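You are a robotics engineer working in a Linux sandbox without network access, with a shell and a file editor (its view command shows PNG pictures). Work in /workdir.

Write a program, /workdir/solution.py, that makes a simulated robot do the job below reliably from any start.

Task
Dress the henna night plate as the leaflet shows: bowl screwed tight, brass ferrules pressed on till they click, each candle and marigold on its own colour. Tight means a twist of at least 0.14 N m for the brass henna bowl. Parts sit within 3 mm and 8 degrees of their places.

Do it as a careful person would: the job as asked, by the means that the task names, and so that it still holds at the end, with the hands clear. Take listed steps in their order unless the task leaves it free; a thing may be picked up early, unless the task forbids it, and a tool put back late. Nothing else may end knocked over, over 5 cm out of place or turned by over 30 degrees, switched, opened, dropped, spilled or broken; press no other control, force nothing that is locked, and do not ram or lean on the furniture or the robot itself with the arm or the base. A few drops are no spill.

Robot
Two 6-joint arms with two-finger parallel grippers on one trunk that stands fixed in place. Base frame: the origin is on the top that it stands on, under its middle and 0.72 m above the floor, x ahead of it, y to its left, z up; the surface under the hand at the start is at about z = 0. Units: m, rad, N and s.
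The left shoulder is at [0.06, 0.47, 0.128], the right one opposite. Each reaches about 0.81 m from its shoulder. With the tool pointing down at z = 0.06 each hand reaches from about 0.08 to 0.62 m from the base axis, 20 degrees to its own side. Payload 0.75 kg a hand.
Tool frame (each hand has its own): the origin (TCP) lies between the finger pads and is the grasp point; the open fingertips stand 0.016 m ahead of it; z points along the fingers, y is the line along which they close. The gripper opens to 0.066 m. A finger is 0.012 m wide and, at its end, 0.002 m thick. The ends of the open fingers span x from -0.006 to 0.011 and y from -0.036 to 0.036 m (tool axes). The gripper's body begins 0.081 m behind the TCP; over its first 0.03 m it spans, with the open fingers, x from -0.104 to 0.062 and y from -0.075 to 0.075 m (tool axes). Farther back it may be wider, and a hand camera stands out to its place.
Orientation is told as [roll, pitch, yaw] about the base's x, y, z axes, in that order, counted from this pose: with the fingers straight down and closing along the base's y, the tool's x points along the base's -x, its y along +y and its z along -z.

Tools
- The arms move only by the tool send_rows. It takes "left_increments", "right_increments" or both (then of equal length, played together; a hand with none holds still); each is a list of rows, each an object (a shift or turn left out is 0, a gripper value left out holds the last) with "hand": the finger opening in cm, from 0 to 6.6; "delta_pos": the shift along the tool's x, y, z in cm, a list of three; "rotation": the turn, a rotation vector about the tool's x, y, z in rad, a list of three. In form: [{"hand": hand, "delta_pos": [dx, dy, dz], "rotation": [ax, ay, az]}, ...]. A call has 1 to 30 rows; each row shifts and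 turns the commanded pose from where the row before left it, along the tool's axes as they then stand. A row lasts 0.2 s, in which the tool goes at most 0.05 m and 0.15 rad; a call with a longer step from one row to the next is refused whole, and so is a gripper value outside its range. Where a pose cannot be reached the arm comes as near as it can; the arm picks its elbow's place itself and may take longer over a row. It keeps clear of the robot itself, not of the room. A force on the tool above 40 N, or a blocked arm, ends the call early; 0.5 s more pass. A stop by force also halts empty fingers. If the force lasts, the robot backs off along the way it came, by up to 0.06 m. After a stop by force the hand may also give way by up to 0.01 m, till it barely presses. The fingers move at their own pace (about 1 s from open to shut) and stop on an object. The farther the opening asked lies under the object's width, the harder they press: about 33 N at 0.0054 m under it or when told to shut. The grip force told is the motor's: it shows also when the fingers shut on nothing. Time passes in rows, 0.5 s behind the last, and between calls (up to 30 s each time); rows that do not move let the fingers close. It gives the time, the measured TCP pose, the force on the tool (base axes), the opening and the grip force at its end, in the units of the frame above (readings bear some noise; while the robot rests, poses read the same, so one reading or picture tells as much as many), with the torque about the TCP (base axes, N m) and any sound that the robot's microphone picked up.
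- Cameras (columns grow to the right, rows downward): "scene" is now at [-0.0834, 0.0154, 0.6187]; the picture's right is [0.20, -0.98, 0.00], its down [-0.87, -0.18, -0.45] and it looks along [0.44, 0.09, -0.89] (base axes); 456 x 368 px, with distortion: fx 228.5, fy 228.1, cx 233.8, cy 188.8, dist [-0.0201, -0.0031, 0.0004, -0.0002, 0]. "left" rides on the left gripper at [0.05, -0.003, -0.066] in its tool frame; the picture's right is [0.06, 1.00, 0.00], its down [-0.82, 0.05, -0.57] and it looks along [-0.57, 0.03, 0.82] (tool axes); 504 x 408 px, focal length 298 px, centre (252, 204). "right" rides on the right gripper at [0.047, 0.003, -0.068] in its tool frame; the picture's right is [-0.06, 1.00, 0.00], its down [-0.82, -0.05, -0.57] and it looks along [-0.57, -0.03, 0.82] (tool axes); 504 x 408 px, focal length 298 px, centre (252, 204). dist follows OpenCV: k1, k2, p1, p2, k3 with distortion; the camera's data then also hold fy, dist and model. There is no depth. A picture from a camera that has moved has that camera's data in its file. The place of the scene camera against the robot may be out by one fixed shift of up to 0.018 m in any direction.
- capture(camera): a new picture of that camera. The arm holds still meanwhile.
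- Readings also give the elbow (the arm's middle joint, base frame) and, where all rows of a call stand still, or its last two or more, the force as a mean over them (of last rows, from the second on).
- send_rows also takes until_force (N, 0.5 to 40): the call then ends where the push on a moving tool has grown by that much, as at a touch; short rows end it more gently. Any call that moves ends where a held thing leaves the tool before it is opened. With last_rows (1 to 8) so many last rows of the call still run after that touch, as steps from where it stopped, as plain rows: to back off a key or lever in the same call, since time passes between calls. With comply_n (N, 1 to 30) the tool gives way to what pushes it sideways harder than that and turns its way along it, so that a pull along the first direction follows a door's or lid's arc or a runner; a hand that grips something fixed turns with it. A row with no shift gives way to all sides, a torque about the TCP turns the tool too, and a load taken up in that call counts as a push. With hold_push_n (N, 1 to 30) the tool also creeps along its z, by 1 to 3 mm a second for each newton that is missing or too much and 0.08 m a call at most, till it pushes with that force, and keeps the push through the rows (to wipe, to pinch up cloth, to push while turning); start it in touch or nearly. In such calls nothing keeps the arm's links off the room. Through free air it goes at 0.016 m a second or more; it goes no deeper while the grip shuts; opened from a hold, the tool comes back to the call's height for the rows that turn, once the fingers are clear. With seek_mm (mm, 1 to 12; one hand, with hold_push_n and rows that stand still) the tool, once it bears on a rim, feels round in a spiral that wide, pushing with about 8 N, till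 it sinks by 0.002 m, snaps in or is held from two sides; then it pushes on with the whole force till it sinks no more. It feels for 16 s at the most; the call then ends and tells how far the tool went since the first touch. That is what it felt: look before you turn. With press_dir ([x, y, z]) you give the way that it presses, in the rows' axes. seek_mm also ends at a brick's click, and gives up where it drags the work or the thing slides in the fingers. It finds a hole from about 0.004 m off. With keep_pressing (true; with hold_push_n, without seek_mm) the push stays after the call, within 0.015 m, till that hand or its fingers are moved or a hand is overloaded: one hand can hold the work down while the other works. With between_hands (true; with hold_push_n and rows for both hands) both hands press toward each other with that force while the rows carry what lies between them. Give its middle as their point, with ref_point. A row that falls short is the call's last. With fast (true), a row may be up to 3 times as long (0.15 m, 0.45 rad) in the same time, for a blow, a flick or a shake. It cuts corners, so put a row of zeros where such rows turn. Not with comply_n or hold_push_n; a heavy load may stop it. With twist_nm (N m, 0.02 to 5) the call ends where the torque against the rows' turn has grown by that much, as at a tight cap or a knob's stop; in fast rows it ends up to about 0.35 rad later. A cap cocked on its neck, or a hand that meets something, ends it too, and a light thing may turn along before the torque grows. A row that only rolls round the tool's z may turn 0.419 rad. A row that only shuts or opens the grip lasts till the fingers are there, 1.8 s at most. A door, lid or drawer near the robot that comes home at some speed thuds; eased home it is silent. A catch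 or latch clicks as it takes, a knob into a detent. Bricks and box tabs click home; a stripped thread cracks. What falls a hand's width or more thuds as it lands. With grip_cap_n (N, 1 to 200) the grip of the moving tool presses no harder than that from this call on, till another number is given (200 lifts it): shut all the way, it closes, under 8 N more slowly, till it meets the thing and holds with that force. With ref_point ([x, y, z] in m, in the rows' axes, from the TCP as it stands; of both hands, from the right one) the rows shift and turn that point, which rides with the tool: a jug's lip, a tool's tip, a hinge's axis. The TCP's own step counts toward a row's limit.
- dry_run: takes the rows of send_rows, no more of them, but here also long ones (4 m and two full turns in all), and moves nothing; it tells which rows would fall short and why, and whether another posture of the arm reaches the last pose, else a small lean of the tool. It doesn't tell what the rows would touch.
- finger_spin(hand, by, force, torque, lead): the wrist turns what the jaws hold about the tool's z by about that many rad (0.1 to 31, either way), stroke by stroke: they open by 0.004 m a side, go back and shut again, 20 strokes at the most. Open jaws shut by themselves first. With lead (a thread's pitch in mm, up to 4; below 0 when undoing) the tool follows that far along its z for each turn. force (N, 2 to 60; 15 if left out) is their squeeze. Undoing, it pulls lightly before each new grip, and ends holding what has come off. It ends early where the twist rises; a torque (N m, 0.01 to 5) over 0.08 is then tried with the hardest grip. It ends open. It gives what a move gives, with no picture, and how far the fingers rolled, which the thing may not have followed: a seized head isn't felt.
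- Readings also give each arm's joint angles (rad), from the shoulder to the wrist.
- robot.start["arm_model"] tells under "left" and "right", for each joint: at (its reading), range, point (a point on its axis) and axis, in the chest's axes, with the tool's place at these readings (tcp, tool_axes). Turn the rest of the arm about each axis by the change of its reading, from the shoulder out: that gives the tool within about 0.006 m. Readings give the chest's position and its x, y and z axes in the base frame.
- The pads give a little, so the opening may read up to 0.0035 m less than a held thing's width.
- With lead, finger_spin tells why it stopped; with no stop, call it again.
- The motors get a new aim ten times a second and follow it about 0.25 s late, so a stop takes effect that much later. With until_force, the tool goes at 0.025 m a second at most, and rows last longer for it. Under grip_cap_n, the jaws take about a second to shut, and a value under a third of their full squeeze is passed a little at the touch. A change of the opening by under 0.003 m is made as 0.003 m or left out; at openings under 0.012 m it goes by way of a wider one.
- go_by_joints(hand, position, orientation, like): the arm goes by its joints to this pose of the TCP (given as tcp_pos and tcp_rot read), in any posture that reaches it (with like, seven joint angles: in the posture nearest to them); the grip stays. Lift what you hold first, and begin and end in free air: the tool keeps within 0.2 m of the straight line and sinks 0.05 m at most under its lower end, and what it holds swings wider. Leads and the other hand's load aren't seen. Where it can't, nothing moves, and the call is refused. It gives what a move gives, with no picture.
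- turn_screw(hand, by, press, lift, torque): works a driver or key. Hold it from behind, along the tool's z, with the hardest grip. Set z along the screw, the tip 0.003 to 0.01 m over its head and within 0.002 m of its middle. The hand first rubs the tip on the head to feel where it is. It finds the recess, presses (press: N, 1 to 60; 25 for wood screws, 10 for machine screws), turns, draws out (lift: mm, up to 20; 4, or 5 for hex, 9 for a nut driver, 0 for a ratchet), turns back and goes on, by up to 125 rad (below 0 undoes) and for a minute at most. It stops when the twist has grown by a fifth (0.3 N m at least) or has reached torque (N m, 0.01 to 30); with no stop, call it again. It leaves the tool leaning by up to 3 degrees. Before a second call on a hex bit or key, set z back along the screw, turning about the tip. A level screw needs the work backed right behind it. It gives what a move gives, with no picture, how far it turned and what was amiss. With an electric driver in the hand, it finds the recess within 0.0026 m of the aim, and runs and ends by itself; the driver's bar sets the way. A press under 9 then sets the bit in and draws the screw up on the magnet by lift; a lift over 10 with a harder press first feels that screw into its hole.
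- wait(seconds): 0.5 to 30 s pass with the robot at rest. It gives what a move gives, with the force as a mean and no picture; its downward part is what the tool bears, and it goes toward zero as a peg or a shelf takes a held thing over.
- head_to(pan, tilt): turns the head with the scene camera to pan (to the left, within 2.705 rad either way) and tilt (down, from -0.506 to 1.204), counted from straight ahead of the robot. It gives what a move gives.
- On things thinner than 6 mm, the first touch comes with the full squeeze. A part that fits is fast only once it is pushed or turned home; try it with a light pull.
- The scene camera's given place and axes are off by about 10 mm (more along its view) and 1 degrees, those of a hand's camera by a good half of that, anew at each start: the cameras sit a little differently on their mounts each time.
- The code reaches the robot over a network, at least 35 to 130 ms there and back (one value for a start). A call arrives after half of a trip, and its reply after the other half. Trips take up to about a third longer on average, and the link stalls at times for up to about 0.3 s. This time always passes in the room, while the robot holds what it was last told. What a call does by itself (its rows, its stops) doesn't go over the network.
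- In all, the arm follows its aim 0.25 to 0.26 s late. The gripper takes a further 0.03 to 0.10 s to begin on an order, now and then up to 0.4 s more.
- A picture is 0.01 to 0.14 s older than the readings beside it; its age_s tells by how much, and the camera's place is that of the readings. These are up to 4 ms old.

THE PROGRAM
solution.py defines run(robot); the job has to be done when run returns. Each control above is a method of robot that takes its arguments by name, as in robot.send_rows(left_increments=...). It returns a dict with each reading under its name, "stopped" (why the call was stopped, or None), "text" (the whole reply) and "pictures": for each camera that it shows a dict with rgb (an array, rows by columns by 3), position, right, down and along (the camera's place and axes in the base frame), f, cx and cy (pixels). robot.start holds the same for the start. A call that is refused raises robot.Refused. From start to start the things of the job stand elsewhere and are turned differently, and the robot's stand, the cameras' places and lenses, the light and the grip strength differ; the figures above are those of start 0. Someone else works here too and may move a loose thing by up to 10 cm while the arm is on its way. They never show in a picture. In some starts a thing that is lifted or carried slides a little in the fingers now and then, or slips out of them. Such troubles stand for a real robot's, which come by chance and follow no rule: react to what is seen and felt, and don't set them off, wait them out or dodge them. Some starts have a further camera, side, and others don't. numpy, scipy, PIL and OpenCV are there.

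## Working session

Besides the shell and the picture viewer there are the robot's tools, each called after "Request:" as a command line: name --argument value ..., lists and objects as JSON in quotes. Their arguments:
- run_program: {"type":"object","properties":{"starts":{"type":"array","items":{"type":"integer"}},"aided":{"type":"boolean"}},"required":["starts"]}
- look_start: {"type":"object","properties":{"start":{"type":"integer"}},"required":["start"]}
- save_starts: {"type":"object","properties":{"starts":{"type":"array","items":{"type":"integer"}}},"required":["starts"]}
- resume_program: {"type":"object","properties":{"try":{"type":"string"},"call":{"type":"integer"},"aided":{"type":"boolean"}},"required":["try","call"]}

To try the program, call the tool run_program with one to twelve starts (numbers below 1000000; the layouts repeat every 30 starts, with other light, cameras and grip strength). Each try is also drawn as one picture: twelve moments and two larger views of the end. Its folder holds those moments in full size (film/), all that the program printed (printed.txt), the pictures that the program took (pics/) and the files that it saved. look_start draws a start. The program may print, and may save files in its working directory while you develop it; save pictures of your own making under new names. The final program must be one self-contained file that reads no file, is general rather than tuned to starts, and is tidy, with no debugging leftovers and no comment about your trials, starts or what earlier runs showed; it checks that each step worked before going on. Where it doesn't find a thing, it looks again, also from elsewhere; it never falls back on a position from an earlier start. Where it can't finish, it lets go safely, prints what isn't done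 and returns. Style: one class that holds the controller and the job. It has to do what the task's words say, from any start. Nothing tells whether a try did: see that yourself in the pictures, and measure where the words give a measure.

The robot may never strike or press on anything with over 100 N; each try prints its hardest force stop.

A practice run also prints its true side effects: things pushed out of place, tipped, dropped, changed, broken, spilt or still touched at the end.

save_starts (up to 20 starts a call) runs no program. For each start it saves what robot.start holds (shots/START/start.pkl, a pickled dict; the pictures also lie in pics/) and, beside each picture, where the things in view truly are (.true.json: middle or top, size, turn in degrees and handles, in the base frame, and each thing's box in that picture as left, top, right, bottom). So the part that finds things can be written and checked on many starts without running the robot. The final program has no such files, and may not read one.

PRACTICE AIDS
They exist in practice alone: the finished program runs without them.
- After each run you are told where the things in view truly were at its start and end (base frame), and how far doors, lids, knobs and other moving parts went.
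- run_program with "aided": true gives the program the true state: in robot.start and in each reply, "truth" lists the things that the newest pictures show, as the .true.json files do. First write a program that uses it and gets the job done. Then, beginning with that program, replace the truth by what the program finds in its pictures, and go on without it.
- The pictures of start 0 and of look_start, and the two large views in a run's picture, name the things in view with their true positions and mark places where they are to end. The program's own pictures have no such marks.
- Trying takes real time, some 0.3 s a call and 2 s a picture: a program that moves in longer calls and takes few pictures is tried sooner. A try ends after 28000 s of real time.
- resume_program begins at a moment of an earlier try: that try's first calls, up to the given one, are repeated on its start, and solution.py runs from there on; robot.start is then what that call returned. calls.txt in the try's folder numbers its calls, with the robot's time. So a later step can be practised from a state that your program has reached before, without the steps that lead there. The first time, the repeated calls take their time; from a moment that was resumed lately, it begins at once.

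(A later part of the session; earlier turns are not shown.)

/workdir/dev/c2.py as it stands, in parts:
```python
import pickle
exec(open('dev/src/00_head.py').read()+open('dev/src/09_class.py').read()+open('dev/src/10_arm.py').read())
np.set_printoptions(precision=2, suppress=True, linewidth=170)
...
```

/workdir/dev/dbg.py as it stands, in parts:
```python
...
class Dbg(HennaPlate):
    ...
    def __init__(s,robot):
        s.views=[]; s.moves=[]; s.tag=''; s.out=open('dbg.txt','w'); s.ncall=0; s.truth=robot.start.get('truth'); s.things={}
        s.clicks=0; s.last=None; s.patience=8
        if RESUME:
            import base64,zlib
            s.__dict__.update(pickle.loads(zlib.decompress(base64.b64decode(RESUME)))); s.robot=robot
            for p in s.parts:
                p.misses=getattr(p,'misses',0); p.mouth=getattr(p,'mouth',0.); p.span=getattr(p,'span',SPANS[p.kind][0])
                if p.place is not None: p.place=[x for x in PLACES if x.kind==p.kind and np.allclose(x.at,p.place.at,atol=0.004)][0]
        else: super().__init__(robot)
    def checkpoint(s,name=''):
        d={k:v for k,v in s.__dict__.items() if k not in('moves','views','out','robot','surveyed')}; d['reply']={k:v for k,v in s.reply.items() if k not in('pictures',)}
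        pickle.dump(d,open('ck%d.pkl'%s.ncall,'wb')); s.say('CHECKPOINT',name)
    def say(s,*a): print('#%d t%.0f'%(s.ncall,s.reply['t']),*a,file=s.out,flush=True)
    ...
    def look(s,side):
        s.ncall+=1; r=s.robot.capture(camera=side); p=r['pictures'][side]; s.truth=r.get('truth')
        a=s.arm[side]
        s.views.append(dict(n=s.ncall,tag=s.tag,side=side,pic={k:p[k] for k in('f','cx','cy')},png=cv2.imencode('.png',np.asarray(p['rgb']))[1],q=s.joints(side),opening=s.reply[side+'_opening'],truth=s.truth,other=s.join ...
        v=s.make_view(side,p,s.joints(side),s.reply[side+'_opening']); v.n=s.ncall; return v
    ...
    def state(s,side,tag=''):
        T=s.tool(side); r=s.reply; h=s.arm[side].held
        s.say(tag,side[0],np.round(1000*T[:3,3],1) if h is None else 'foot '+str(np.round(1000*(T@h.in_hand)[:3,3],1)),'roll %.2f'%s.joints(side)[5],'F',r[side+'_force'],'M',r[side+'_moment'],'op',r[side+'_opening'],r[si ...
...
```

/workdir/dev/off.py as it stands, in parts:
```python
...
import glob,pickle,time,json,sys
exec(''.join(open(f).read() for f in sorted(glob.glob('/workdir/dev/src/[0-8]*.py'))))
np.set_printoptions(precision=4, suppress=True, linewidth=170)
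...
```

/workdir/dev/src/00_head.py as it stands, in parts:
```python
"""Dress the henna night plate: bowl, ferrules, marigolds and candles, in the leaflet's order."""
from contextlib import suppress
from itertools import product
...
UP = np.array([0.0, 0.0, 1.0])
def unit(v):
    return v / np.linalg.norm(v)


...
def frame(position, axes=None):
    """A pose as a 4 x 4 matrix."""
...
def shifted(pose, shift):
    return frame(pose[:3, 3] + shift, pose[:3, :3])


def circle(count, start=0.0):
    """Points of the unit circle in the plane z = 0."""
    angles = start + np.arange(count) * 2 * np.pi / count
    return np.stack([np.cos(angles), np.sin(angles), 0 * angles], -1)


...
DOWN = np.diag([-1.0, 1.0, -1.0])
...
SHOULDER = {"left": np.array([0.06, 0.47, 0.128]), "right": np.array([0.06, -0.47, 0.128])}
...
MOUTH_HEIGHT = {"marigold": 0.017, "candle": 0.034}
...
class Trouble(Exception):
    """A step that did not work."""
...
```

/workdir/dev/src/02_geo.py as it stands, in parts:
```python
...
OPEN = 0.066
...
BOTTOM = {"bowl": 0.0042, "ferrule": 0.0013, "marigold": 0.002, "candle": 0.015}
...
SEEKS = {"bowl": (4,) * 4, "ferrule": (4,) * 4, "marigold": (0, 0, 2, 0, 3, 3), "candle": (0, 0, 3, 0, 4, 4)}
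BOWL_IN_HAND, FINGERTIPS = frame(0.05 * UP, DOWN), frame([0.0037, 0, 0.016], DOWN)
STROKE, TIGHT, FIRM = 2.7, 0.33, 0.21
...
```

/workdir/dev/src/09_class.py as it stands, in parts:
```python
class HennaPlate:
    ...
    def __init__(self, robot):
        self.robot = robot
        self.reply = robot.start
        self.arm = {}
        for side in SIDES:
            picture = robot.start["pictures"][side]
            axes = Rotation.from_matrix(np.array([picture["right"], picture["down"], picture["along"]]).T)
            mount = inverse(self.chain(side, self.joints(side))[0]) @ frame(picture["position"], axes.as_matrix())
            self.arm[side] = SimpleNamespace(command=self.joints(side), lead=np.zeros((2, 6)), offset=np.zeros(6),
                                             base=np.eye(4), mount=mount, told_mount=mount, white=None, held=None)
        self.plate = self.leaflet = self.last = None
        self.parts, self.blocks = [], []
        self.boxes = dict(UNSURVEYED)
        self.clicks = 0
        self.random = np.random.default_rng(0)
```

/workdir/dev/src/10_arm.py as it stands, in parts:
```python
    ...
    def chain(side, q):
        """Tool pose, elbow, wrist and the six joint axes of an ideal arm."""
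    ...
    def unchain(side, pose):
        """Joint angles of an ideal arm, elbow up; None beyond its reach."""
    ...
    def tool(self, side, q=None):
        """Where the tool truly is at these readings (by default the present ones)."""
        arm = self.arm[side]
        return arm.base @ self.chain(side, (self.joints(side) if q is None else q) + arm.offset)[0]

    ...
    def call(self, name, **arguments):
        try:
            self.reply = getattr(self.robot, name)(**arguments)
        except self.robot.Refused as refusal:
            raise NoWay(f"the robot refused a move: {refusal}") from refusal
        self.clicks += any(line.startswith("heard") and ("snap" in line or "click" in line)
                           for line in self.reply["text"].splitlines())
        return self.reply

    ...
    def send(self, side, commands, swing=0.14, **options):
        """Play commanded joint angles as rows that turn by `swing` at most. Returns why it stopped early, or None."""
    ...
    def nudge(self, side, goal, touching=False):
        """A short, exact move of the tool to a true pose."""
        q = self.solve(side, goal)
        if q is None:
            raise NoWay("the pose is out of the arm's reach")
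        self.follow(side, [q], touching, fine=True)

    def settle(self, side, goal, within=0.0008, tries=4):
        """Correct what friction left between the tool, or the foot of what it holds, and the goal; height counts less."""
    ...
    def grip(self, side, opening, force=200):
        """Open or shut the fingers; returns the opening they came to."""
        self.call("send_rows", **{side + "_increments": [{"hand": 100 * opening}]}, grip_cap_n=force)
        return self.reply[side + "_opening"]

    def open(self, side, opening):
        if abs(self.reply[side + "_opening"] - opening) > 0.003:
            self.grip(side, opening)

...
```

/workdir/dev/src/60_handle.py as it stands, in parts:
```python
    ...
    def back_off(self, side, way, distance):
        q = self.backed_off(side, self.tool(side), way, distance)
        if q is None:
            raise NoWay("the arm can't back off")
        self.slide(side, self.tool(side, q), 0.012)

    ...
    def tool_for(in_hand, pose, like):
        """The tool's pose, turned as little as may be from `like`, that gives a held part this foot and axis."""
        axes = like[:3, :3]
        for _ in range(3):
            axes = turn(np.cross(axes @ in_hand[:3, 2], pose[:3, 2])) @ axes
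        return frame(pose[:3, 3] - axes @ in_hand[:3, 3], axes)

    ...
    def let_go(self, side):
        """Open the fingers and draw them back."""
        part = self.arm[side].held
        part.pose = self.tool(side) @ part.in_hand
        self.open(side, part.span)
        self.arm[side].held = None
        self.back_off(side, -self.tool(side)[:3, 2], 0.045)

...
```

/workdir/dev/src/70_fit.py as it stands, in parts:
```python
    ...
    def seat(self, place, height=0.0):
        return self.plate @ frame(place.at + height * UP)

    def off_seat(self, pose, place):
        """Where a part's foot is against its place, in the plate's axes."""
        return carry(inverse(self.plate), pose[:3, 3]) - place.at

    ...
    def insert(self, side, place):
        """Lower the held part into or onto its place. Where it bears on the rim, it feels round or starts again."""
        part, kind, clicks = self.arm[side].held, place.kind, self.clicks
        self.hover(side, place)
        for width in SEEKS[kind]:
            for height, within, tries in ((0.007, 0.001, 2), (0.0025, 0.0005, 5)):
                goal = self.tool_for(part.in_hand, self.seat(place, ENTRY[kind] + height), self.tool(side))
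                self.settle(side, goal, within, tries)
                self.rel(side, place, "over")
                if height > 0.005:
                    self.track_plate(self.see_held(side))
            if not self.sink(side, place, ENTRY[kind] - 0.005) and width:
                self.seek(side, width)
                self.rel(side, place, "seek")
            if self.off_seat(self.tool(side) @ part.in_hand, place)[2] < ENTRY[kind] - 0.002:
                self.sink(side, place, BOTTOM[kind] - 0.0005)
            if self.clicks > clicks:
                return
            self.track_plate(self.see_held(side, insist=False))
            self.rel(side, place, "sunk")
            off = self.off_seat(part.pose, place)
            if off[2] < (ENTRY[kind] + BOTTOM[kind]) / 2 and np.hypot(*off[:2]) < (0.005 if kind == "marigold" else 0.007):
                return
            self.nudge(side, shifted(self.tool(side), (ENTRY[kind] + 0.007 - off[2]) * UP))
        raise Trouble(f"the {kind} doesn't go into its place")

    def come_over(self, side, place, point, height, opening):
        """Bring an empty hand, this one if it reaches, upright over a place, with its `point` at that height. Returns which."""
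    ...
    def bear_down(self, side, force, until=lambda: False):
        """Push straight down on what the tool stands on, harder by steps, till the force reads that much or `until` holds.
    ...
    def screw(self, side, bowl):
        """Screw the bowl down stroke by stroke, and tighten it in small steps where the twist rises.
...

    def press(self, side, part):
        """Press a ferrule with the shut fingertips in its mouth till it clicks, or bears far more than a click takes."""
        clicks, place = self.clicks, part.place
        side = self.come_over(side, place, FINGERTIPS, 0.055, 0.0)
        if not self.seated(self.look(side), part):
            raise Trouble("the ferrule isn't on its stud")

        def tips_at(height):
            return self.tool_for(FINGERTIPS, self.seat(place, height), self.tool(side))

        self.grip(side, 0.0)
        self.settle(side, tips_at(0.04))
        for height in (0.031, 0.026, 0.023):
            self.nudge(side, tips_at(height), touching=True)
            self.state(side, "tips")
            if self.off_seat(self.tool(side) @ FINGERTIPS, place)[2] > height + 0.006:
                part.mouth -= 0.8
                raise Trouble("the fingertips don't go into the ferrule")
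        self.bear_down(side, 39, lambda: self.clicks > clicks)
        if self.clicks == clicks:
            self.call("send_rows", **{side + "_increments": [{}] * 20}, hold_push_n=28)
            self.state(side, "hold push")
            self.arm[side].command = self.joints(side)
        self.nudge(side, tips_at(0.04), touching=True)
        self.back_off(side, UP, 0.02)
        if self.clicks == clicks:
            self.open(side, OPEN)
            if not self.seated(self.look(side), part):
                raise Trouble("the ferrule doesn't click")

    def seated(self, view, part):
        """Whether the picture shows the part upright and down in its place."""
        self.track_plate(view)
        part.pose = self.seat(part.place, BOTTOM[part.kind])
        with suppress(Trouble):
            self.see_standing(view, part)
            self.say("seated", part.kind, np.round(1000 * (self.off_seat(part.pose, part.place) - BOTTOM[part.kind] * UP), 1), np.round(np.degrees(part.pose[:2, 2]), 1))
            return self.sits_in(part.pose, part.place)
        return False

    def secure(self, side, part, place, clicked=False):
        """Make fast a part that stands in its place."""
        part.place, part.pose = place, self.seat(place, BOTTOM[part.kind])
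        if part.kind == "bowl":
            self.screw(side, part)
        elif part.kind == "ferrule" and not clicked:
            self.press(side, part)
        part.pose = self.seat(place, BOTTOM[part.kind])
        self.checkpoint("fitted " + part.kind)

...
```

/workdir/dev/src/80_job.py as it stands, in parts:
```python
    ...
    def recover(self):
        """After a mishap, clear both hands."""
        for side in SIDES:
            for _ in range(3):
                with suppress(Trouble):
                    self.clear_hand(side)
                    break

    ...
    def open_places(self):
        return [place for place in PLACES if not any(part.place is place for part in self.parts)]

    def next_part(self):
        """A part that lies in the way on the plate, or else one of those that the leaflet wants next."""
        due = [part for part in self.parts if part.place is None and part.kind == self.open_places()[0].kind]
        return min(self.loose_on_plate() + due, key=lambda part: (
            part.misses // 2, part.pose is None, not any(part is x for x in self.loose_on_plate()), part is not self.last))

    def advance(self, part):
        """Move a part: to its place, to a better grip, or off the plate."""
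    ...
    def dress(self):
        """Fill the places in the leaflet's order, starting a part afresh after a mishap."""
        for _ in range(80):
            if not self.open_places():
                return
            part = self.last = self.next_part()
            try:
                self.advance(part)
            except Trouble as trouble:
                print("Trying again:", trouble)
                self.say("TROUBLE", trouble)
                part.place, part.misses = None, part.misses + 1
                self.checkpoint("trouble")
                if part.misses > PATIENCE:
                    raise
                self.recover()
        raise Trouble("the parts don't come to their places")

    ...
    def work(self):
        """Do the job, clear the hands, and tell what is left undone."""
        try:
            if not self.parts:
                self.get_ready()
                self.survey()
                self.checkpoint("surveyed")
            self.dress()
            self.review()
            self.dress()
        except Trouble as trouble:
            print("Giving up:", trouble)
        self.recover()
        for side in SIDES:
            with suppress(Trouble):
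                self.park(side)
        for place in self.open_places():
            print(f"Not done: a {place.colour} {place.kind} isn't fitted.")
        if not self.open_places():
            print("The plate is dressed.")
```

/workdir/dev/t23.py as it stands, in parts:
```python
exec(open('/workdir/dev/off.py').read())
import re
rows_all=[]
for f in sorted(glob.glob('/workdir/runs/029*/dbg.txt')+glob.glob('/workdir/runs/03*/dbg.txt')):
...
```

```bash
cd /workdir && cat dev/src/50_plan.py dev/src/44_survey.py dev/src/40_ready.py
```

```text
    # ------------------------------------------------------------------ choosing grips

    @staticmethod
    def grasp(kind, pose, spin, angle, endwise=False):
        """The tool's pose for a grip on the part, `spin` round its axis and leaning by `angle` degrees against it."""
        axis = pose[:3, 2]
        upright = abs(axis[2]) > 0.995
        own = (np.eye(3) if axis[2] > 0 else DOWN) if upright else rz(np.arctan2(axis[1], axis[0])) @ ry(np.arccos(axis[2]))
        axes = own @ tool_axes(spin, np.radians(angle)) @ rz(endwise * np.pi / 2)
        return frame(pose[:3, 3] + SHAPES[kind].grip * axis - axes @ PINCH[kind], axes)

    def shallower(self, tool, span, floor):
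        """The grip, drawn back a little if the fingertips would touch the floor."""
        fingers = self.fingers(span)
        lacking = floor + 0.0015 - (carry(tool, fingers[:, :3])[:, 2] - fingers[:, 3]).min()
        return shifted(tool, -np.clip(lacking / max(-tool[2, 2], 0.1), 0, 0.005) * tool[:3, 2])

    def backed_off(self, side, tool, way, distance):
        """Joint angles with the tool moved that far along `way`, or as far as the arm's reach allows."""
        inward = unit((SHOULDER[side] - tool[:3, 3]) * [1, 1, 0])
        tries = (self.solve(side, shifted(tool, share * distance * way + pull * inward))
                 for share, pull in ((1, 0), (0.8, 0), (0.7, 0.004)))
        return next((q for q in tries if q is not None and q[2] > 0.47), None)

    def grasp_cost(self, room, side, tool, span):
        """How awkward a grip is; None if the hand can't get there and away again."""
        lean, cant = np.arccos(np.clip(-tool[2, 2], -1, 1)), abs(tool[2, 1])
        q = self.solve(side, tool) if lean < 1.1 and cant < 0.55 else None
        if q is None or abs(q[5]) > 2.8:
            return None
        back, above = self.backed_off(side, tool, -tool[:3, 2], 0.045), self.backed_off(side, tool, UP, 0.04)
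        if back is None or above is None or max(np.abs(x - q).max() for x in (back, above)) > 0.6:
            return None
        gap, height = self.clearances(room, side, q, span)
        if gap < 0.001 or height < 0.001:
            return None
        gap = min(gap, *(self.clearances(room, side, x, span)[0] for x in (back, above)))
        if gap < 0.001:
            return None
        return (0.25 * lean**2 + 8 * max(lean - 0.96, 0) + 2 * cant + 6 * max(cant - 0.4, 0) + 0.6 * max(1 - gap / 0.015, 0) ** 2
                + 1.5 * max(0.85 - q[2], 0) + max(0.55 - q[4], 0) + 0.01 * q[5] ** 2 + 0.03 * q[3] ** 2)

    def blindness(self, side, q):
        """How badly the camera would show the plate's dots below the fingers, from 0 to 1."""
        seen = carry(inverse(self.tool(side, q) @ self.arm[side].mount) @ self.plate, DOTS)
        u, v = (seen[:, :2] / np.maximum(seen[:, 2:], 1e-3)).T
        return max(1 - ((np.abs(u) < 0.8) & (v > -0.64) & (v < -0.1)).sum() / 32, 0)

    def fitting_cost(self, room, side, tool, span):
        """Like `grasp_cost`, for fitting a part: that takes a bent arm and, if it may be, the plate in sight."""
        cost = self.grasp_cost(room, side, tool, span)
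        q = None if cost is None else self.solve(side, shifted(tool, 0.02 * UP))
        return None if q is None else cost + 3 * self.blindness(side, q) ** 2 + 3 * max(1.0 - q[2], 0)

    def holds(self, rooms, kind, pose, purpose="relay"):
        """The grips that can take, relay or fit the part at this pose: the cheapest for each (side, angle, endwise).

        To take a part out of a tight corner, the fingers may open less and reach less deep.
        """
        angles, cost_of = (FITTING[kind], self.fitting_cost) if purpose == "fit" else (ANGLES, self.grasp_cost)
        lying, found = abs(pose[2, 2]) < 0.995, {}
        grips = [(angle, False) for angle in angles] + ([(-90, True), (90, True)] if lying and kind == "ferrule" else [])
        spins = (np.add.outer([0, np.pi], [0, -0.18, 0.18, -0.36, 0.36, -0.54, 0.54]).ravel() if lying
                 else np.arange(24) * np.pi / 12)
        sides = [side for side in SIDES if np.linalg.norm((pose[:3, 3] - SHOULDER[side])[:2]) < 0.78]
        spans = enumerate(SPANS[kind] if purpose == "take" else SPANS[kind][:1])
        for (tight, span), side, (angle, endwise), spin in product(spans, sides, grips, spins):
            hold, tool = (side, angle, endwise), self.grasp(kind, pose, spin, angle, endwise)
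            span, extra, best = span + 0.008 * endwise, 0.5 * tight + 0.3 * endwise, found[hold].cost if hold in found else np.inf
            if extra + 2 * abs(tool[2, 1]) < best and tool[2, 2] < -0.4:
                tool = self.shallower(tool, span, self.lowest(kind, pose)) if purpose == "take" else tool
                cost = cost_of(rooms[side], side, tool, span)
                if cost is not None and cost + extra < best:
                    found[hold] = SimpleNamespace(cost=cost + extra, side=side, tool=tool, span=span)
        return found

    def free_spots(self, room, near, count=5):
        """Open places on the table for putting a part down, the handiest for both arms first."""
        points = TABLE[45:150:4, 45:230:4].reshape(-1, 3)
        gaps = self.gaps(room, np.c_[points + 0.012 * UP, np.zeros(len(points))])
        reach = np.array([np.linalg.norm((points - shoulder)[:, :2], axis=1) for shoulder in SHOULDER.values()])
        score = (np.minimum(gaps, 0.07) - 0.2 * np.maximum(reach.max(0) - 0.58, 0) - 0.4 * np.maximum(reach.min(0) - 0.48, 0)
                 - 0.03 * np.linalg.norm(points - near, axis=1) - np.maximum(0.15 - np.linalg.norm(points, axis=1), 0))
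        score[(gaps < 0.035) | (np.linalg.norm(points - self.plate[:3, 3], axis=1) < PLATE_RADIUS)] = -np.inf
        spots = []
        while len(spots) < count and score.max() > -np.inf:
            spots.append(points[score.argmax()])
            score[np.linalg.norm(points - spots[-1], axis=1) < 0.09] = -np.inf
        return spots

    def plan(self, part, places):
        """The first move of the cheapest way to get a part to one of the places, by way of the table if need be.

        Returns the grip, and either the place or a stop on the table.
        """
        kind = part.kind
        rooms = {side: self.room(side, part, alone=True) for side in SIDES}
        start, onward = self.holds(rooms, kind, part.pose, "take"), {}

        def offer(hold, cost, place=None, stop=None):
            if cost < (onward[hold].cost if hold in onward else np.inf):
                onward[hold] = SimpleNamespace(cost=cost, place=place, stop=stop)

        def cheapest(grips):
            return min(((grips[hold].cost + onward[hold].cost, hold) for hold in grips if hold in onward), default=(np.inf, None))

        for place in places:
            for hold, grip in self.holds(rooms, kind, self.seat(place, BOTTOM[kind] + 0.003), "fit").items():
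                offer(hold, grip.cost + FITTING[kind][hold[1]], place=place)
        spots, stops = self.free_spots(rooms["left"], part.pose[:3, 3]), []
        for tilt, headings, good in ((0, 1, 1.5), (LYING[kind], 8, 3.0)):
            if cheapest(start)[0] < good:
                break
            poses = [self.resting(kind, at, np.radians(tilt), h * np.pi / 4) for at in spots for h in range(headings)]
            stops += [(pose, 2.0 if kind == "marigold" and not tilt else 1.0, self.holds(rooms, kind, pose)) for pose in poses]
            for pose, risk, grips in stops * 3:
                rest = cheapest(grips)[0]
                for hold, grip in grips.items():
                    offer(hold, grip.cost + risk + rest, stop=pose)
        hold = cheapest(start)[1]
        if hold is None:
            raise Trouble(f"no grip gets the {kind} to its place")
        self.say("plan", kind, part.colour, hold, round(cheapest(start)[0], 2), None if onward[hold].stop is None else (onward[hold].stop[:3, 3], onward[hold].stop[:3, 2]))
        return start[hold], onward[hold].place, onward[hold].stop

    # ------------------------------------------------------------------ surveying the table

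    def in_sight(self, side, q, points):
        """Which points the camera shows from near by, steeply and clear of the open fingers."""
        camera = self.tool(side, q) @ self.arm[side].mount
        offset = points - camera[:3, 3]
        seen, distance = offset @ camera[:3, :3], np.linalg.norm(offset, axis=1)
        u, v = (seen[:, :2] / np.maximum(seen[:, 2:], 1e-3)).T
        return ((np.abs(u) < 0.75) & (np.abs(v) < 0.6) & ((v < -0.3) | (np.abs(u) < 0.28))
                & (distance < 0.48) & (-offset[:, 2] > 0.65 * distance))

    def sweep(self, side, points, distance, most):
        """Pictures that show as many as may be of these points twice."""
        self.park(OTHER[side])
        self.open(side, OPEN)
        room, postures = self.room(side), []
        for target in self.random.choice(points, 500):
            axes = tool_axes(self.random.uniform(-np.pi, np.pi), self.random.uniform(-0.45, 0.35))
            q = self.solve(side, self.aim(side, target, axes, distance))
            if q is not None and q[2] > 0.6 and self.clearances(room, side, q).min() > 0.025:
                postures.append(q)
        shows = np.array([self.in_sight(side, q, points) for q in postures]).reshape(-1, len(points))
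        eyes = np.array([carry(self.tool(side, q), self.arm[side].mount[:3, 3]) for q in postures])
        need, chosen = np.full(len(points), 2), []
        while len(chosen) < most and len(postures) and (shows @ need**2).max() > 0.02 * len(points):
            best = (shows @ need**2).argmax()
            chosen.append(postures[best])
            need = np.maximum(need - shows[best], 0)
            shows[np.linalg.norm(eyes - eyes[best], axis=1) < 0.2 * distance] = False
        return self.visit(side, sorted(chosen, key=lambda q: q[5]))

    def visit(self, side, postures):
        """A picture in each of these postures that the arm can get to."""
        views = []
        for q in postures:
            try:
                self.travel(side, q)
            except NoWay:
                continue
            views.append(self.look(side))
        return views

    def sweep_table(self):
        """Pictures of the whole work place, each arm taking its own half."""
        points = TABLE[10:-20:8, 22:-18:8].reshape(-1, 3)
        for base in [np.zeros(3), *SHOULDER.values()]:
            points = points[np.linalg.norm((points - base)[:, :2], axis=1) > (0.12 if base.any() else 0.06)]
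        return [view for side in SIDES
                for view in self.sweep(side, points[HANDED[side] * (points[:, 1] - 0.05) < 0.02], 0.35, 8)]

    def assign(self, views, parts, near=None, within=0.0):
        """Give each of these like parts the pose of one that the pictures show and that isn't accounted for."""
        kind, found = parts[0].kind, []
        others = [self.middle(p.kind, p.pose) for p in self.parts if p.pose is not None and not any(p is x for x in parts)]
        spots = [at for at in self.spots(views, parts[0], near, within)
                 if all(np.linalg.norm((at - other)[:2]) > 0.012 for other in others)]
        for pose, quality in sorted((self.recognise(views, parts[0], at) for at in spots[:len(parts) + 6]), key=lambda f: -f[1]):
            middle = self.middle(kind, pose)
            if quality > SURE[kind] and all(np.linalg.norm(middle - other) > 0.016 for other in others):
                found.append(pose)
                others.append(middle)
        for part, pose in zip(parts, found + [None] * len(parts)):
            part.pose, part.mouth = pose, 0.0

    def survey(self):
        """Find the leaflet, the blocks and the parts; what doesn't show is looked for again from elsewhere."""
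        self.parts = [SimpleNamespace(kind=kind, colour=colour, pose=None, place=None, in_hand=None, span=OPEN, mouth=0.0, misses=0)
                      for kind, colour, count in PARTS for _ in range(count)]
        views = []
        for _ in range(3):
            views += self.sweep_table()
            self.leaflet, self.blocks = self.find_leaflet(views), self.find_blocks(views)
            for kind, colour, _ in PARTS:
                self.assign(views, [p for p in self.parts if (p.kind, p.colour) == (kind, colour)])
            if self.leaflet is not None and len(self.blocks) == 2 and all(p.pose is not None for p in self.parts):
                break
        if self.leaflet is not None:
            width, height = LEAFLET_SIZE
            self.boxes["leaflet"] = (self.leaflet @ frame([0.1, 0, height / 2]), np.array([0.1, width / 2, height / 2]) + 0.004)
        del self.boxes["table"]
        for i, block in enumerate(self.blocks):
            self.boxes[i] = (frame(block), np.array([BLOCK_SIZE / 2 + 0.003, BLOCK_SIZE / 2 + 0.003, BLOCK_HEIGHT]))

    # ------------------------------------------------------------------ getting ready

    def first_sight(self):
        """Find the plate before the arms are calibrated."""
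        for side, x, y in (("left", 0.29, 0.06), ("right", 0.29, 0.04), ("left", 0.2, 0.16), ("right", 0.36, -0.04)):
            self.park(OTHER[side])
            for view in self.visit(side, self.viewpoints(side, np.array([x, y, 0.0]), 0.36)[:1]):
                plate = self.see_plate(view, loose=True)
                if plate is not None:
                    self.plate = self.levelled(plate)
                    return
        raise Trouble("the plate is nowhere to be seen")

    def sight_plate(self, side, count=9):
        """Look at the plate in well spread postures; returns the sightings that `calibrate` takes."""
        self.park(OTHER[side])
        room, postures = self.room(side), []
        for yaw in HANDED[side] * 0.9 + np.linspace(-2.2, 2.2, 7):
            for tilt in np.r_[0.45 * circle(8), [[0, 0, 0]]]:
                for distance in (0.22, 0.34):
                    axes = turn(tilt) @ tool_axes(yaw, -0.1)
                    q = self.solve(side, self.aim(side, self.plate[:3, 3], axes, distance))
                    if q is not None and q[2] > 0.6 and self.clearances(room, side, q).min() > 0.03:
                        postures.append(q)
        scaled = np.array(postures) * [2, 2, 2, 1.5, 1.5, 0.5]
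        chosen = [int(np.argmax(scaled[:, 2]))]
        while len(chosen) < count:
            chosen.append(int(np.linalg.norm(scaled[:, None] - scaled[chosen], axis=2).min(1).argmax()))
        sightings = []
        for view in self.visit(side, sorted((postures[i] for i in chosen), key=lambda q: q[5])):
            plate = self.see_plate(view, loose=True)
            if plate is not None and view.dots >= 30:
                sightings.append((side, view.q, inverse(view.pose) @ plate))
        return sightings

    def get_ready(self):
        """Find the plate and calibrate both arms on it."""
        for side in SIDES:
            self.jump(side, self.solve(side, frame([0.28, -HANDED[side] * 0.42, 0.24], tool_axes(0.0))))
        for _ in range(3):
            self.first_sight()
            sightings = self.sight_plate("left") + self.sight_plate("right")
            if min(sum(s[0] == side for s in sightings) for side in SIDES) >= 6 and self.calibrate(sightings).max() < 0.0015:
                return
        raise Trouble("the arms could not be calibrated on the plate")
```

```bash
cd /workdir && cp -r dev/src dev/src_bak3 && python3 - <<'E'
import re
def sub(f,a,b,n=1):
    p='/workdir/dev/src/'+f; s=open(p).read(); assert s.count(a)>=1,(f,a); open(p,'w').write(s.replace(a,b) if n==0 else s.replace(a,b,n))
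sub('10_arm.py','''        self.clicks += any(line.startswith("heard") and ("snap" in line or "click" in line)
                           for line in self.reply["text"].splitlines())
''','''        if self.last is not None and self.last.kind == "ferrule" and re.search("heard:.*(snap|click)", self.reply["text"]):
            self.last.clicked = True
''')
sub('00_head.py','from contextlib import suppress','import re\nfrom contextlib import suppress')
sub('09_class.py','        self.clicks = 0\n','')
sub('44_survey.py','''        self.parts = [SimpleNamespace(kind=kind, colour=colour, pose=None, place=None, in_hand=None, span=OPEN, mouth=0.0, misses=0)
''','''        self.parts = [SimpleNamespace(kind=kind, colour=colour, pose=None, place=None, in_hand=None, span=OPEN, mouth=0.0,
                                      clicked=False, misses=0)
''')
sub('70_fit.py','part, kind, clicks = self.arm[side].held, place.kind, self.clicks','part, kind = self.arm[side].held, place.kind')
sub('70_fit.py','''            if self.clicks > clicks:
                return
''','''            if part.clicked:
                return
''')
s=open('/workdir/dev/src/70_fit.py').read()
a=s.index('    def press(self'); b=s.index('    def seated(self')
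s=s[:a]+'''    def rock(self, side, radius):
        """Lead the command once round a level circle, keeping up its push."""
        command = self.arm[side].command
        ring = [self.unchain(side, shifted(self.chain(side, command)[0], radius * way)) for way in circle(12)]
        self.send(side, [q for q in ring if q is not None] + [command])
        self.state(side, "rock")

    def press(self, side, part):
        """Press a ferrule with the shut fingertips in its mouth till it clicks. Pushed askew it jams; rocking frees it."""
        place = part.place
        side = self.come_over(side, place, FINGERTIPS, 0.055, 0.0)
        if not self.seated(self.look(side), part):
            raise Trouble("the ferrule isn't on its stud")
        creep = 0.0008 * unit((self.seat(place)[:3, 3] - SHOULDER[side]) * [1, 1, 0])

        def tips_at(height):
            return self.tool_for(FINGERTIPS, shifted(self.seat(place, height), -creep), self.tool(side))

        self.grip(side, 0.0)
        self.settle(side, tips_at(0.04))
        for height in (0.031, 0.026, 0.023):
            self.nudge(side, tips_at(height), touching=True)
            self.state(side, "tips")
            if self.off_seat(self.tool(side) @ FINGERTIPS, place)[2] > height + 0.006:
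                part.mouth -= 0.8
                raise Trouble("the fingertips don't go into the ferrule")
        for force, radius in ((23, 0.002), (28, 0.003), (32, 0.004), (35, 0.003)):
            if not part.clicked:
                self.bear_down(side, force, lambda: part.clicked)
            if not part.clicked and not self.reply["stopped"]:
                self.rock(side, radius)
        self.nudge(side, tips_at(0.04), touching=True)
        self.back_off(side, UP, 0.02)
        if not part.clicked:
            self.open(side, OPEN)
            if part.misses < 3 or not self.seated(self.look(side), part):
                raise Trouble("the ferrule doesn't click")

'''+s[b:]
a=s.index('    def secure(self')
s=s[:a]+'''    def secure(self, side, part, place):
        """Make fast a part that stands in its place."""
        part.place, part.pose = place, self.seat(place, BOTTOM[part.kind])
        self.checkpoint("secure " + part.kind)
        if part.kind == "bowl":
            self.screw(side, part)
        elif part.kind == "ferrule" and not part.clicked:
            self.press(side, part)
        part.pose = self.seat(place, BOTTOM[part.kind])
        self.checkpoint("fitted " + part.kind)

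    def fit_in(self, side, place):
        """Fit the held part in its place."""
        part = self.arm[side].held
        try:
            self.insert(side, place)
        except Trouble:
            if not part.clicked:
                raise
        part.place = place
        self.let_go(side)
        if part.kind in MOUTH_HEIGHT and not self.seated(self.look(side), part):
            raise Trouble(f"the {part.kind} doesn't sit in its place")
        self.secure(side, part, place)
'''
open('/workdir/dev/src/70_fit.py','w').write(s)
sub('80_job.py','part.place, part.misses = None, part.misses + 1','part.place, part.misses = part.place if part.clicked else None, part.misses + 1')
sub('80_job.py','''        for place in self.open_places():
            print(f"Not done: a {place.colour} {place.kind} isn't fitted.")
        if not self.open_places():
            print("The plate is dressed.")
''','''        undone = [f"a {place.colour} {place.kind} isn't fitted" for place in self.open_places()]
        undone += ["a ferrule hasn't clicked" for part in self.parts if part.kind == "ferrule" and part.place and not part.clicked]
        print("Not done: " + "; ".join(undone) + "." if undone else "The plate is dressed.")
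''')
sub('02_geo.py','frame([0.0037, 0, 0.016], DOWN)','frame([0.0025, 0, 0.016], DOWN)')
p='/workdir/dev/dbg.py'; s=open(p).read()
s=s.replace("p.misses=getattr(p,'misses',0);","p.clicked=getattr(p,'clicked',p.kind=='ferrule' and p.place is not None); p.misses=getattr(p,'misses',0);")
open(p,'w').write(s)
E
cat > dev/e_press.py <<'E'
FINGERTIPS=frame([0.0055,0,0.016],DOWN)
@guarded
def run(j):
    j.recover()
    for _ in range(3):
        part=j.last=j.next_part()
        try: j.advance(part)
        except Trouble as t: j.say('TROUBLE',t); print(t); break
E
dev/mk.sh dev/e_press.py runs/030_start15/ck249.pkl; sed -n 245,252p runs/030_start15/calls.txt | cut -c1-150
```

```text
245 420.8 s go_by_joints
246 421.6 s go_by_joints
247 422.4 s go_by_joints
248 423.3 s go_by_joints
249 424.7 s send_rows
250 426.3 s send_rows
251 428.4 s send_rows
252 428.5 s capture
```

Request:
resume_program --try "030_start15" --call 249 --aided true

```text
start 15: the program ran to its end; ended at 593 s after 101 calls; force stops 0; side effects: none; picture: runs/031_start15/film.png
truly, at the start (base frame, m): henna night plate middle [0.226, 0.07, 0.011], turned 94.0 degrees; candle middle [0.385, -0.195, 0.039], turned 180.0 degrees; plastic marigold middle [0.414, 0.246, 0.018], turned 54.0 degrees; candle middle [0.445, -0.195, 0.039], turned 180.0 degrees; plastic marigold middle [0.117, 0.248, 0.018], turned -142.0 degrees; candle middle [0.385, -0.255, 0.039], turned 180.0 degrees; plastic marigold middle [0.348, 0.392, 0.018], turned 30.0 degrees; candle middle [0.445, -0.255, 0.039], turned 180.0 degrees; plastic marigold middle [0.404, 0.105, 0.018], turned -14.0 degrees; brass henna bowl middle [0.523, 0.294, 0.025], turned 62.0 degrees; candle ferrule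 middle [0.42, -0.013, 0.013], turned -118.0 degrees; candle ferrule middle [0.186, -0.163, 0.013], turned 27.0 degrees; candle ferrule middle [0.497, -0.351, 0.013], turned -147.0 degrees; candle ferrule middle [0.542, -0.277, 0.013], turned -144.0 degrees; leaflet middle [0.604, 0.025, 0.133], turned -90.0 degrees; lac bangle middle [0.225, -0.445, 0.006], turned -90.0 degrees
truly, at the end (base frame, m): henna night plate middle [0.226, 0.072, 0.011], turned 96.0 degrees; candle middle [0.385, -0.195, 0.039], turned 180.0 degrees; plastic marigold middle [0.414, 0.246, 0.018], turned 54.0 degrees; candle middle [0.445, -0.195, 0.039], turned 180.0 degrees; plastic marigold middle [0.117, 0.248, 0.018], turned -142.0 degrees; candle middle [0.385, -0.255, 0.039], turned 180.0 degrees; plastic marigold middle [0.348, 0.392, 0.018], turned 30.0 degrees; candle middle [0.445, -0.255, 0.039], turned 180.0 degrees; plastic marigold middle [0.404, 0.105, 0.018], turned -14.0 degrees; brass henna bowl middle [0.226, 0.072, 0.029], turned 14.0 degrees; candle ferrule middle [0.172, 0.005, 0.021], turned 92.0 degrees; candle ferrule middle [0.293, 0.018, 0.021], turned 171.0 degrees; candle ferrule middle [0.497, -0.351, 0.013], turned -147.0 degrees; candle ferrule middle [0.225, -0.136, 0.017], turned 169.0 degrees; lac bangle middle [0.225, -0.445, 0.006], turned -90.0 degrees; lac bangle middle [0.32, -0.445, 0.006], turned -90.0 degrees
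```

```bash
cd /workdir && grep -E "tips|bear|rock|heard|TROUB" runs/031_start15/dbg.txt | cut -c1-170
```

```text
#296 t513 TEXT send_rows ['the right tool went since the first touch: [0.0022, 0.0018, -0.0088]', 'stopped in row 3 (right hand): it sank and bears again, or is held from
#296 t513 seek rel [ 3.4 -1.1  1.7] [-1.  -0.8] F [-4.3, -4.9, 0.6] stopped in row 3 (right hand): it sank and bears again, or i
#297 t513 sunk rel [-0.5 -0.4  2.1] [1.6 1. ] F [-4.3, -4.9, 0.6] stopped in row 3 (right hand): it sank and bears again, or i
#304 t523 tips r [295.9  25.7  51.5] roll -0.35 F [0.1, 1.2, 2.8] M [-0.11, 0.18, 0.03] op 0.0 23.2 
#305 t524 tips r [295.4  26.9  46.8] roll -0.35 F [-0.5, 1.4, 3.0] M [-0.16, 0.14, 0.02] op 0.0 23.4 
#306 t524 tips r [295.4  26.9  45.4] roll -0.35 F [-0.8, -1.8, 3.7] M [-0.2, 0.02, 0.0] op 0.0 23.8 
#307 t525 bear 5 r [296.3  27.2  44.9] roll -0.36 F [-4.7, -9.6, 7.0] M [-0.13, 0.06, -0.01] op 0.0 23.0 
#308 t526 bear 8 r [297.1  28.1  45. ] roll -0.36 F [-0.2, 0.3, 11.3] M [-0.12, 0.04, -0.05] op 0.0 23.4 
#309 t527 bear 12 r [297.1  28.1  45. ] roll -0.36 F [1.1, 1.9, 16.5] M [-0.05, 0.07, 0.01] op 0.0 23.0 
#310 t528 bear 16 r [297.2  28.1  45. ] roll -0.35 F [-0.4, -1.2, 14.8] M [-0.05, 0.13, -0.04] op 0.0 23.7 
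#311 t528 bear 19 r [297.8  27.4  43.9] roll -0.35 F [-3.0, -6.0, 16.5] M [-0.03, -0.06, 0.0] op 0.0 23.3 
#312 t529 bear 22 r [297.7  27.3  43.8] roll -0.36 F [1.7, 2.4, 20.6] M [-0.19, 0.1, -0.01] op 0.0 23.5 
#313 t530 bear 26 r [297.7  27.3  43.8] roll -0.35 F [0.8, -0.1, 21.5] M [-0.2, -0.01, -0.01] op 0.0 23.4 
#314 t531 bear 30 r [297.7  27.3  43.7] roll -0.35 F [-3.0, -5.0, 22.2] M [0.03, -0.04, -0.02] op 0.0 23.5 
#315 t532 bear 33 r [297.7  27.3  43.7] roll -0.35 F [-3.1, -7.4, 24.1] M [0.12, 0.03, 0.04] op 0.0 23.1 
#316 t535 rock r [297.3  27.6  43.1] roll -0.35 F [-6.0, -13.0, 24.0] M [0.25, -0.11, -0.04] op 0.0 23.3 
#317 t536 bear 5 r [297.3  27.7  43. ] roll -0.35 F [-4.2, -8.4, 9.2] M [0.09, -0.11, 0.0] op 0.0 23.0 
#318 t536 bear 8 r [297.3  27.7  43.1] roll -0.35 F [1.9, 3.0, 14.9] M [-0.27, 0.04, 0.01] op 0.0 23.0 
#319 t537 bear 12 r [297.3  27.7  43.1] roll -0.35 F [1.6, 2.8, 17.2] M [-0.22, 0.09, 0.03] op 0.0 23.1 
#320 t538 bear 16 r [297.3  27.7  43.1] roll -0.35 F [-0.9, -3.2, 16.8] M [-0.14, -0.03, 0.01] op 0.0 23.2 
#321 t539 bear 19 r [297.3  27.7  43.1] roll -0.35 F [1.1, 1.6, 19.7] M [-0.14, 0.11, -0.04] op 0.0 23.1 
#322 t540 bear 22 r [297.3  27.7  43.1] roll -0.35 F [-3.8, -8.6, 18.9] M [0.19, -0.17, 0.01] op 0.0 22.9 
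#323 t541 bear 26 r [297.2  27.5  43.1] roll -0.35 F [2.2, 3.2, 26.3] M [-0.22, 0.03, 0.0] op 0.0 22.8 
#324 t541 bear 30 r [297.3  27.6  43.1] roll -0.35 F [-4.3, -9.7, 23.0] M [0.25, -0.15, -0.01] op 0.0 23.0 
#325 t542 bear 33 r [297.3  27.5  43.1] roll -0.35 F [1.6, 2.0, 29.0] M [-0.14, 0.0, 0.0] op 0.0 23.0 
#326 t545 TEXT send_rows ['heard: snap']
#326 t545 rock r [296.7  26.1  43. ] roll -0.36 F [-7.0, -15.7, 26.1] M [0.38, -0.19, 0.05] op 0.0 23.2 
```

```bash
cd /workdir && grep -h "inspect marigold" runs/0{27,28,29,30}*/dbg.txt | awk '{print}' | grep -v " 0)$" | cut -c1-200; grep -c "inspect marigold" runs/0{29,30}*/dbg.txt | tr '\n' ' '; cat dev/src/20_see.py | sed -n 1,70p
```

```text
#85 t159 inspect marigold orange [0.2478 0.0623 0.0123] -> [0.2481 0.0621 0.0135] [ 0.0005  0.0079 -1.    ] q 0.49 ([0.249, 0.06, 0.022], -100.0, 180)
#760 t1195 inspect marigold pink [0.3639 0.1784 0.0099] -> [0.3641 0.178  0.0098] [-0.0012 -0.0027 -1.    ] q 0.60 ([0.361, 0.18, 0.018], -103.0, 180)
#854 t1332 inspect marigold pink [0.3641 0.178  0.0098] -> [0.3644 0.1779 0.0098] [-0.0021 -0.0024 -1.    ] q 0.61 ([0.361, 0.18, 0.018], -103.0, 180)
#859 t1345 inspect marigold pink [0.3644 0.1779 0.0098] -> [0.3641 0.1783 0.01  ] [ 0.0011 -0.0014 -1.    ] q 0.61 ([0.361, 0.18, 0.018], -103.0, 180)
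#864 t1358 inspect marigold pink [0.3641 0.1783 0.01  ] -> [0.3641 0.1781 0.0097] [-0.0017 -0.003  -1.    ] q 0.66 ([0.361, 0.18, 0.018], -103.0, 180)
#869 t1370 inspect marigold pink [0.3641 0.1781 0.0097] -> [0.3637 0.1779 0.0103] [ 0.0018 -0.0006 -1.    ] q 0.65 ([0.361, 0.18, 0.018], -103.0, 180)
#891 t1421 inspect marigold pink [0.4052 0.1393 0.0172] -> [0.4045 0.1397 0.0151] [-0.0919 -0.9474 -0.3065] q 0.02 ([0.376, 0.15, 0.016], -20.0, 84)
#895 t1426 inspect marigold pink [0.378  0.141  0.0161] -> [0.3778 0.141  0.0158] [-0.1831 -0.9777  0.1025] q 0.54 ([0.376, 0.15, 0.016], -20.0, 84)
#85 t158 inspect marigold orange [0.2481 0.0631 0.0136] -> [0.2481 0.0622 0.013 ] [-0.0065  0.0063 -1.    ] q 0.51 ([0.249, 0.06, 0.022], -100.0, 180)
#626 t1008 inspect marigold orange [ 0.1823 -0.0985  0.0173] -> [ 0.1812 -0.0987  0.017 ] [0.1643 0.6549 0.7376] q 0.01 ([0.156, -0.112, 0.012], -153.0, 56)
#630 t1012 inspect marigold orange [ 0.1547 -0.1046  0.0161] -> [ 0.1545 -0.1043  0.0164] [-0.2809  0.7797  0.5597] q 0.84 ([0.156, -0.112, 0.012], -153.0, 56)
#646 t1066 inspect marigold orange [ 0.1628 -0.0208  0.024 ] -> [ 0.1588 -0.0229  0.0168] [-0.8997  0.406  -0.1605] q 0.03 ([0.162, -0.036, 0.015], 141.0, 84)
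#650 t1072 inspect marigold orange [ 0.1617 -0.0442  0.016 ] -> [ 0.162  -0.0442  0.0157] [-0.3006 -0.9509  0.0741] q 0.80 ([0.162, -0.036, 0.015], 141.0, 84)
#545 t825 inspect marigold orange [0.1749 0.2551 0.0166] -> [0.1747 0.2545 0.0155] [-0.9963 -0.0246  0.0818] q 0.62 ([0.189, 0.254, 0.016], -139.0, 84)
#482 t807 inspect marigold pink [0.1101 0.2323 0.0257] -> [0.1107 0.2348 0.0159] [ 0.9418  0.0342 -0.3343] q 0.02 ([0.105, 0.255, 0.012], -129.0, 56)
#486 t812 inspect marigold pink [0.1081 0.2566 0.0162] -> [0.107  0.2557 0.0165] [-0.4228 -0.6435  0.6381] q 0.30 ([0.105, 0.255, 0.012], -129.0, 56)
#555 t898 inspect marigold pink [0.107  0.2557 0.0165] -> [0.1078 0.2557 0.0168] [ 0.0577 -0.765   0.6415] q 0.35 ([0.105, 0.255, 0.012], -129.0, 56)
#580 t934 inspect marigold pink [0.1002 0.1235 0.0225] -> [0.0953 0.1232 0.0142] [ 0.0005  0.9397 -0.342 ] q 0.17 ([0.092, 0.116, 0.016], -144.0, 84)
#584 t939 inspect marigold pink [0.0867 0.1235 0.0156] -> [0.0865 0.1232 0.0162] [-0.5373  0.8354  0.1156] q 0.55 ([0.092, 0.116, 0.016], -144.0, 84)
#613 t993 inspect marigold pink [0.3151 0.4901 0.0094] -> [0.3149 0.4896 0.0097] [ 0.0001  0.0012 -1.    ] q 0.29 ([0.31, 0.493, 0.018], 15.0, 180)
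#634 t1039 inspect marigold pink [0.117  0.1067 0.0152] -> [0.1171 0.1056 0.0204] [-0.8967  0.4404 -0.0454] q 0.03 None
#647 t1065 inspect marigold pink [0.1372 0.0902 0.0088] -> [0.1373 0.0901 0.0093] [ 0.0037  0.0018 -1.    ] q 0.56 None
#666 t1105 inspect marigold pink [0.1175 0.1064 0.016 ] -> [0.1153 0.1066 0.0183] [-0.5302 -0.8316  0.1655] q 0.01 ([0.085, 0.126, 0.012], 75.0, 56)
#670 t1110 inspect marigold pink [0.0893 0.1185 0.0152] -> [0.0894 0.1184 0.0152] [ 0.141  -0.8111  0.5677] q 0.68 ([0.085, 0.126, 0.012], 75.0, 56)
#567 t933 inspect marigold pink [0.3645 0.3106 0.0083] -> [0.3651 0.3103 0.0098] [ 0.0036  0.0019 -1.    ] q 0.59 ([0.372, 0.312, 0.018], -98.0, 180)
#586 t980 inspect marigold pink [ 0.101  -0.1822  0.0176] -> [ 0.1021 -0.1803  0.0164] [ 0.8581 -0.4123 -0.306 ] q 0.01 ([0.125, -0.153, 0.012], 144.0, 56)
#590 t984 inspect marigold pink [ 0.1117 -0.1584  0.0153] -> [ 0.1114 -0.1588  0.0149] [-0.7786 -0.3584  0.5151] q 0.51 ([0.125, -0.153, 0.012], 144.0, 56)
runs/029_start0/dbg.txt:4 runs/029_start2/dbg.txt:7 runs/029_start5/dbg.txt:6 runs/029_start6/dbg.txt:4 runs/029_start7/dbg.txt:4 runs/029_start9/dbg.txt:4 runs/030_start10/dbg.txt:9 runs/030_start11/dbg.txt:8 runs/030_start12/dbg.txt:4 runs/030_start13/dbg.txt:4 runs/030_start14/dbg.txt:6 runs/030_start15/dbg.txt:4 runs/030_start16/dbg.txt:4 runs/030_start8/dbg.txt:4 
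    # ------------------------------------------------------------------ pictures

    def look(self, side):
        """A picture from a hand's camera, with the camera's true pose."""
        picture = self.robot.capture(camera=side)["pictures"][side]
        return self.make_view(side, picture, self.joints(side), self.reply[side + "_opening"])

    def make_view(self, side, picture, q, opening):
        arm = self.arm[side]
        rgb = np.asarray(picture["rgb"], np.float32)
        smooth = cv2.GaussianBlur(rgb, (0, 0), 1.0)
        if arm.white is None:
            pale = smooth[(smooth.min(2) > 0.55 * smooth.max(2)) & (smooth.max(2) > 90) & (smooth.max(2) < 245)]
            if len(pale) > 5000:
                arm.white = np.median(pale / pale.mean(1, keepdims=True), 0).astype(np.float32)
        white = np.ones(3, np.float32) if arm.white is None else arm.white
        tool = self.tool(side, q)
        view = SimpleNamespace(side=side, q=q, tool=tool, pose=tool @ arm.mount, opening=opening, rgb=rgb / white,
                               focal=picture["f"], centre=np.array([picture["cx"], picture["cy"]]))
        view.hue, view.saturation, view.value = cv2.split(cv2.cvtColor(smooth / white, cv2.COLOR_RGB2HSV))
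        view.free, view.colours, view.telling = ~self.fingers_in(view), {}, {}
        return view

    def paint(self, image, view, points, value=1):
        """Fill in the convex thing that has these corners."""
        ahead = (points - view.pose[:3, 3]) @ view.pose[:3, 2] > 0.005
        if ahead.any():
            pixels = np.clip(self.project(view, points[ahead]), -2e4, 2e4)
            cv2.fillConvexPoly(image, cv2.convexHull((16 * pixels).astype(np.int32)), value, shift=4)

    def fingers_in(self, view):
        """Mask of the fingers: the dark pixels about where the fingers have to be."""
        near = np.zeros(view.value.shape, np.uint8)
        for sign in (-1, 1):
            self.paint(near, view, carry(view.tool, (FINGER_CORNERS + [0, view.opening / 2, 0]) * [1, sign, 1]))
        dark = view.value < 1.7 * np.median(view.value[near > 0]) + 25
        return (cv2.dilate(near, np.ones((25, 25))) > 0) & dark & (view.saturation * view.value < 40)

    @staticmethod
    def project(view, points):
        """Pixels of points given in the base frame."""
        seen = (points - view.pose[:3, 3]) @ view.pose[:3, :3]
        return seen[..., :2] / np.maximum(seen[..., 2:], 1e-3) * view.focal + view.centre

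    @staticmethod
    def rays(view, pixels):
        """Directions, in the base frame, in which these pixels look."""
        flat = (np.asarray(pixels, float) - view.centre) / view.focal
        return np.concatenate([flat, np.ones_like(flat[..., :1])], -1) @ view.pose[:3, :3].T

    def on_level(self, view, pixels, height):
        """Where the rays of these pixels meet a level plane."""
        rays = self.rays(view, pixels)
        return view.pose[:3, 3] + rays * (height - view.pose[2, 3]) / np.minimum(rays[..., 2:], -1e-3)

    @staticmethod
    def sample(image, pixels):
        """The image at fractional pixels; zero outside it."""
        where = np.asarray(pixels, np.float32).reshape(-1, pixels.shape[-2], 2)
        taken = cv2.remap(image.astype(np.float32, copy=False), where, None, cv2.INTER_LINEAR)
        return taken.reshape(pixels.shape[:-1] + image.shape[2:])

    @staticmethod
    def coloured(view, colour):
        """How much each pixel has of one of the job's colours, from 0 to 1."""
        if colour not in view.colours:
            low, high, saturation, value = HUES[colour]
            inside = (high - low) / 2 - np.abs((view.hue - (low + high) / 2 + 180) % 360 - 180)
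            margin = np.minimum(np.minimum(inside / 6, (view.saturation - saturation) / 0.2), (value - view.value) / 40)
```

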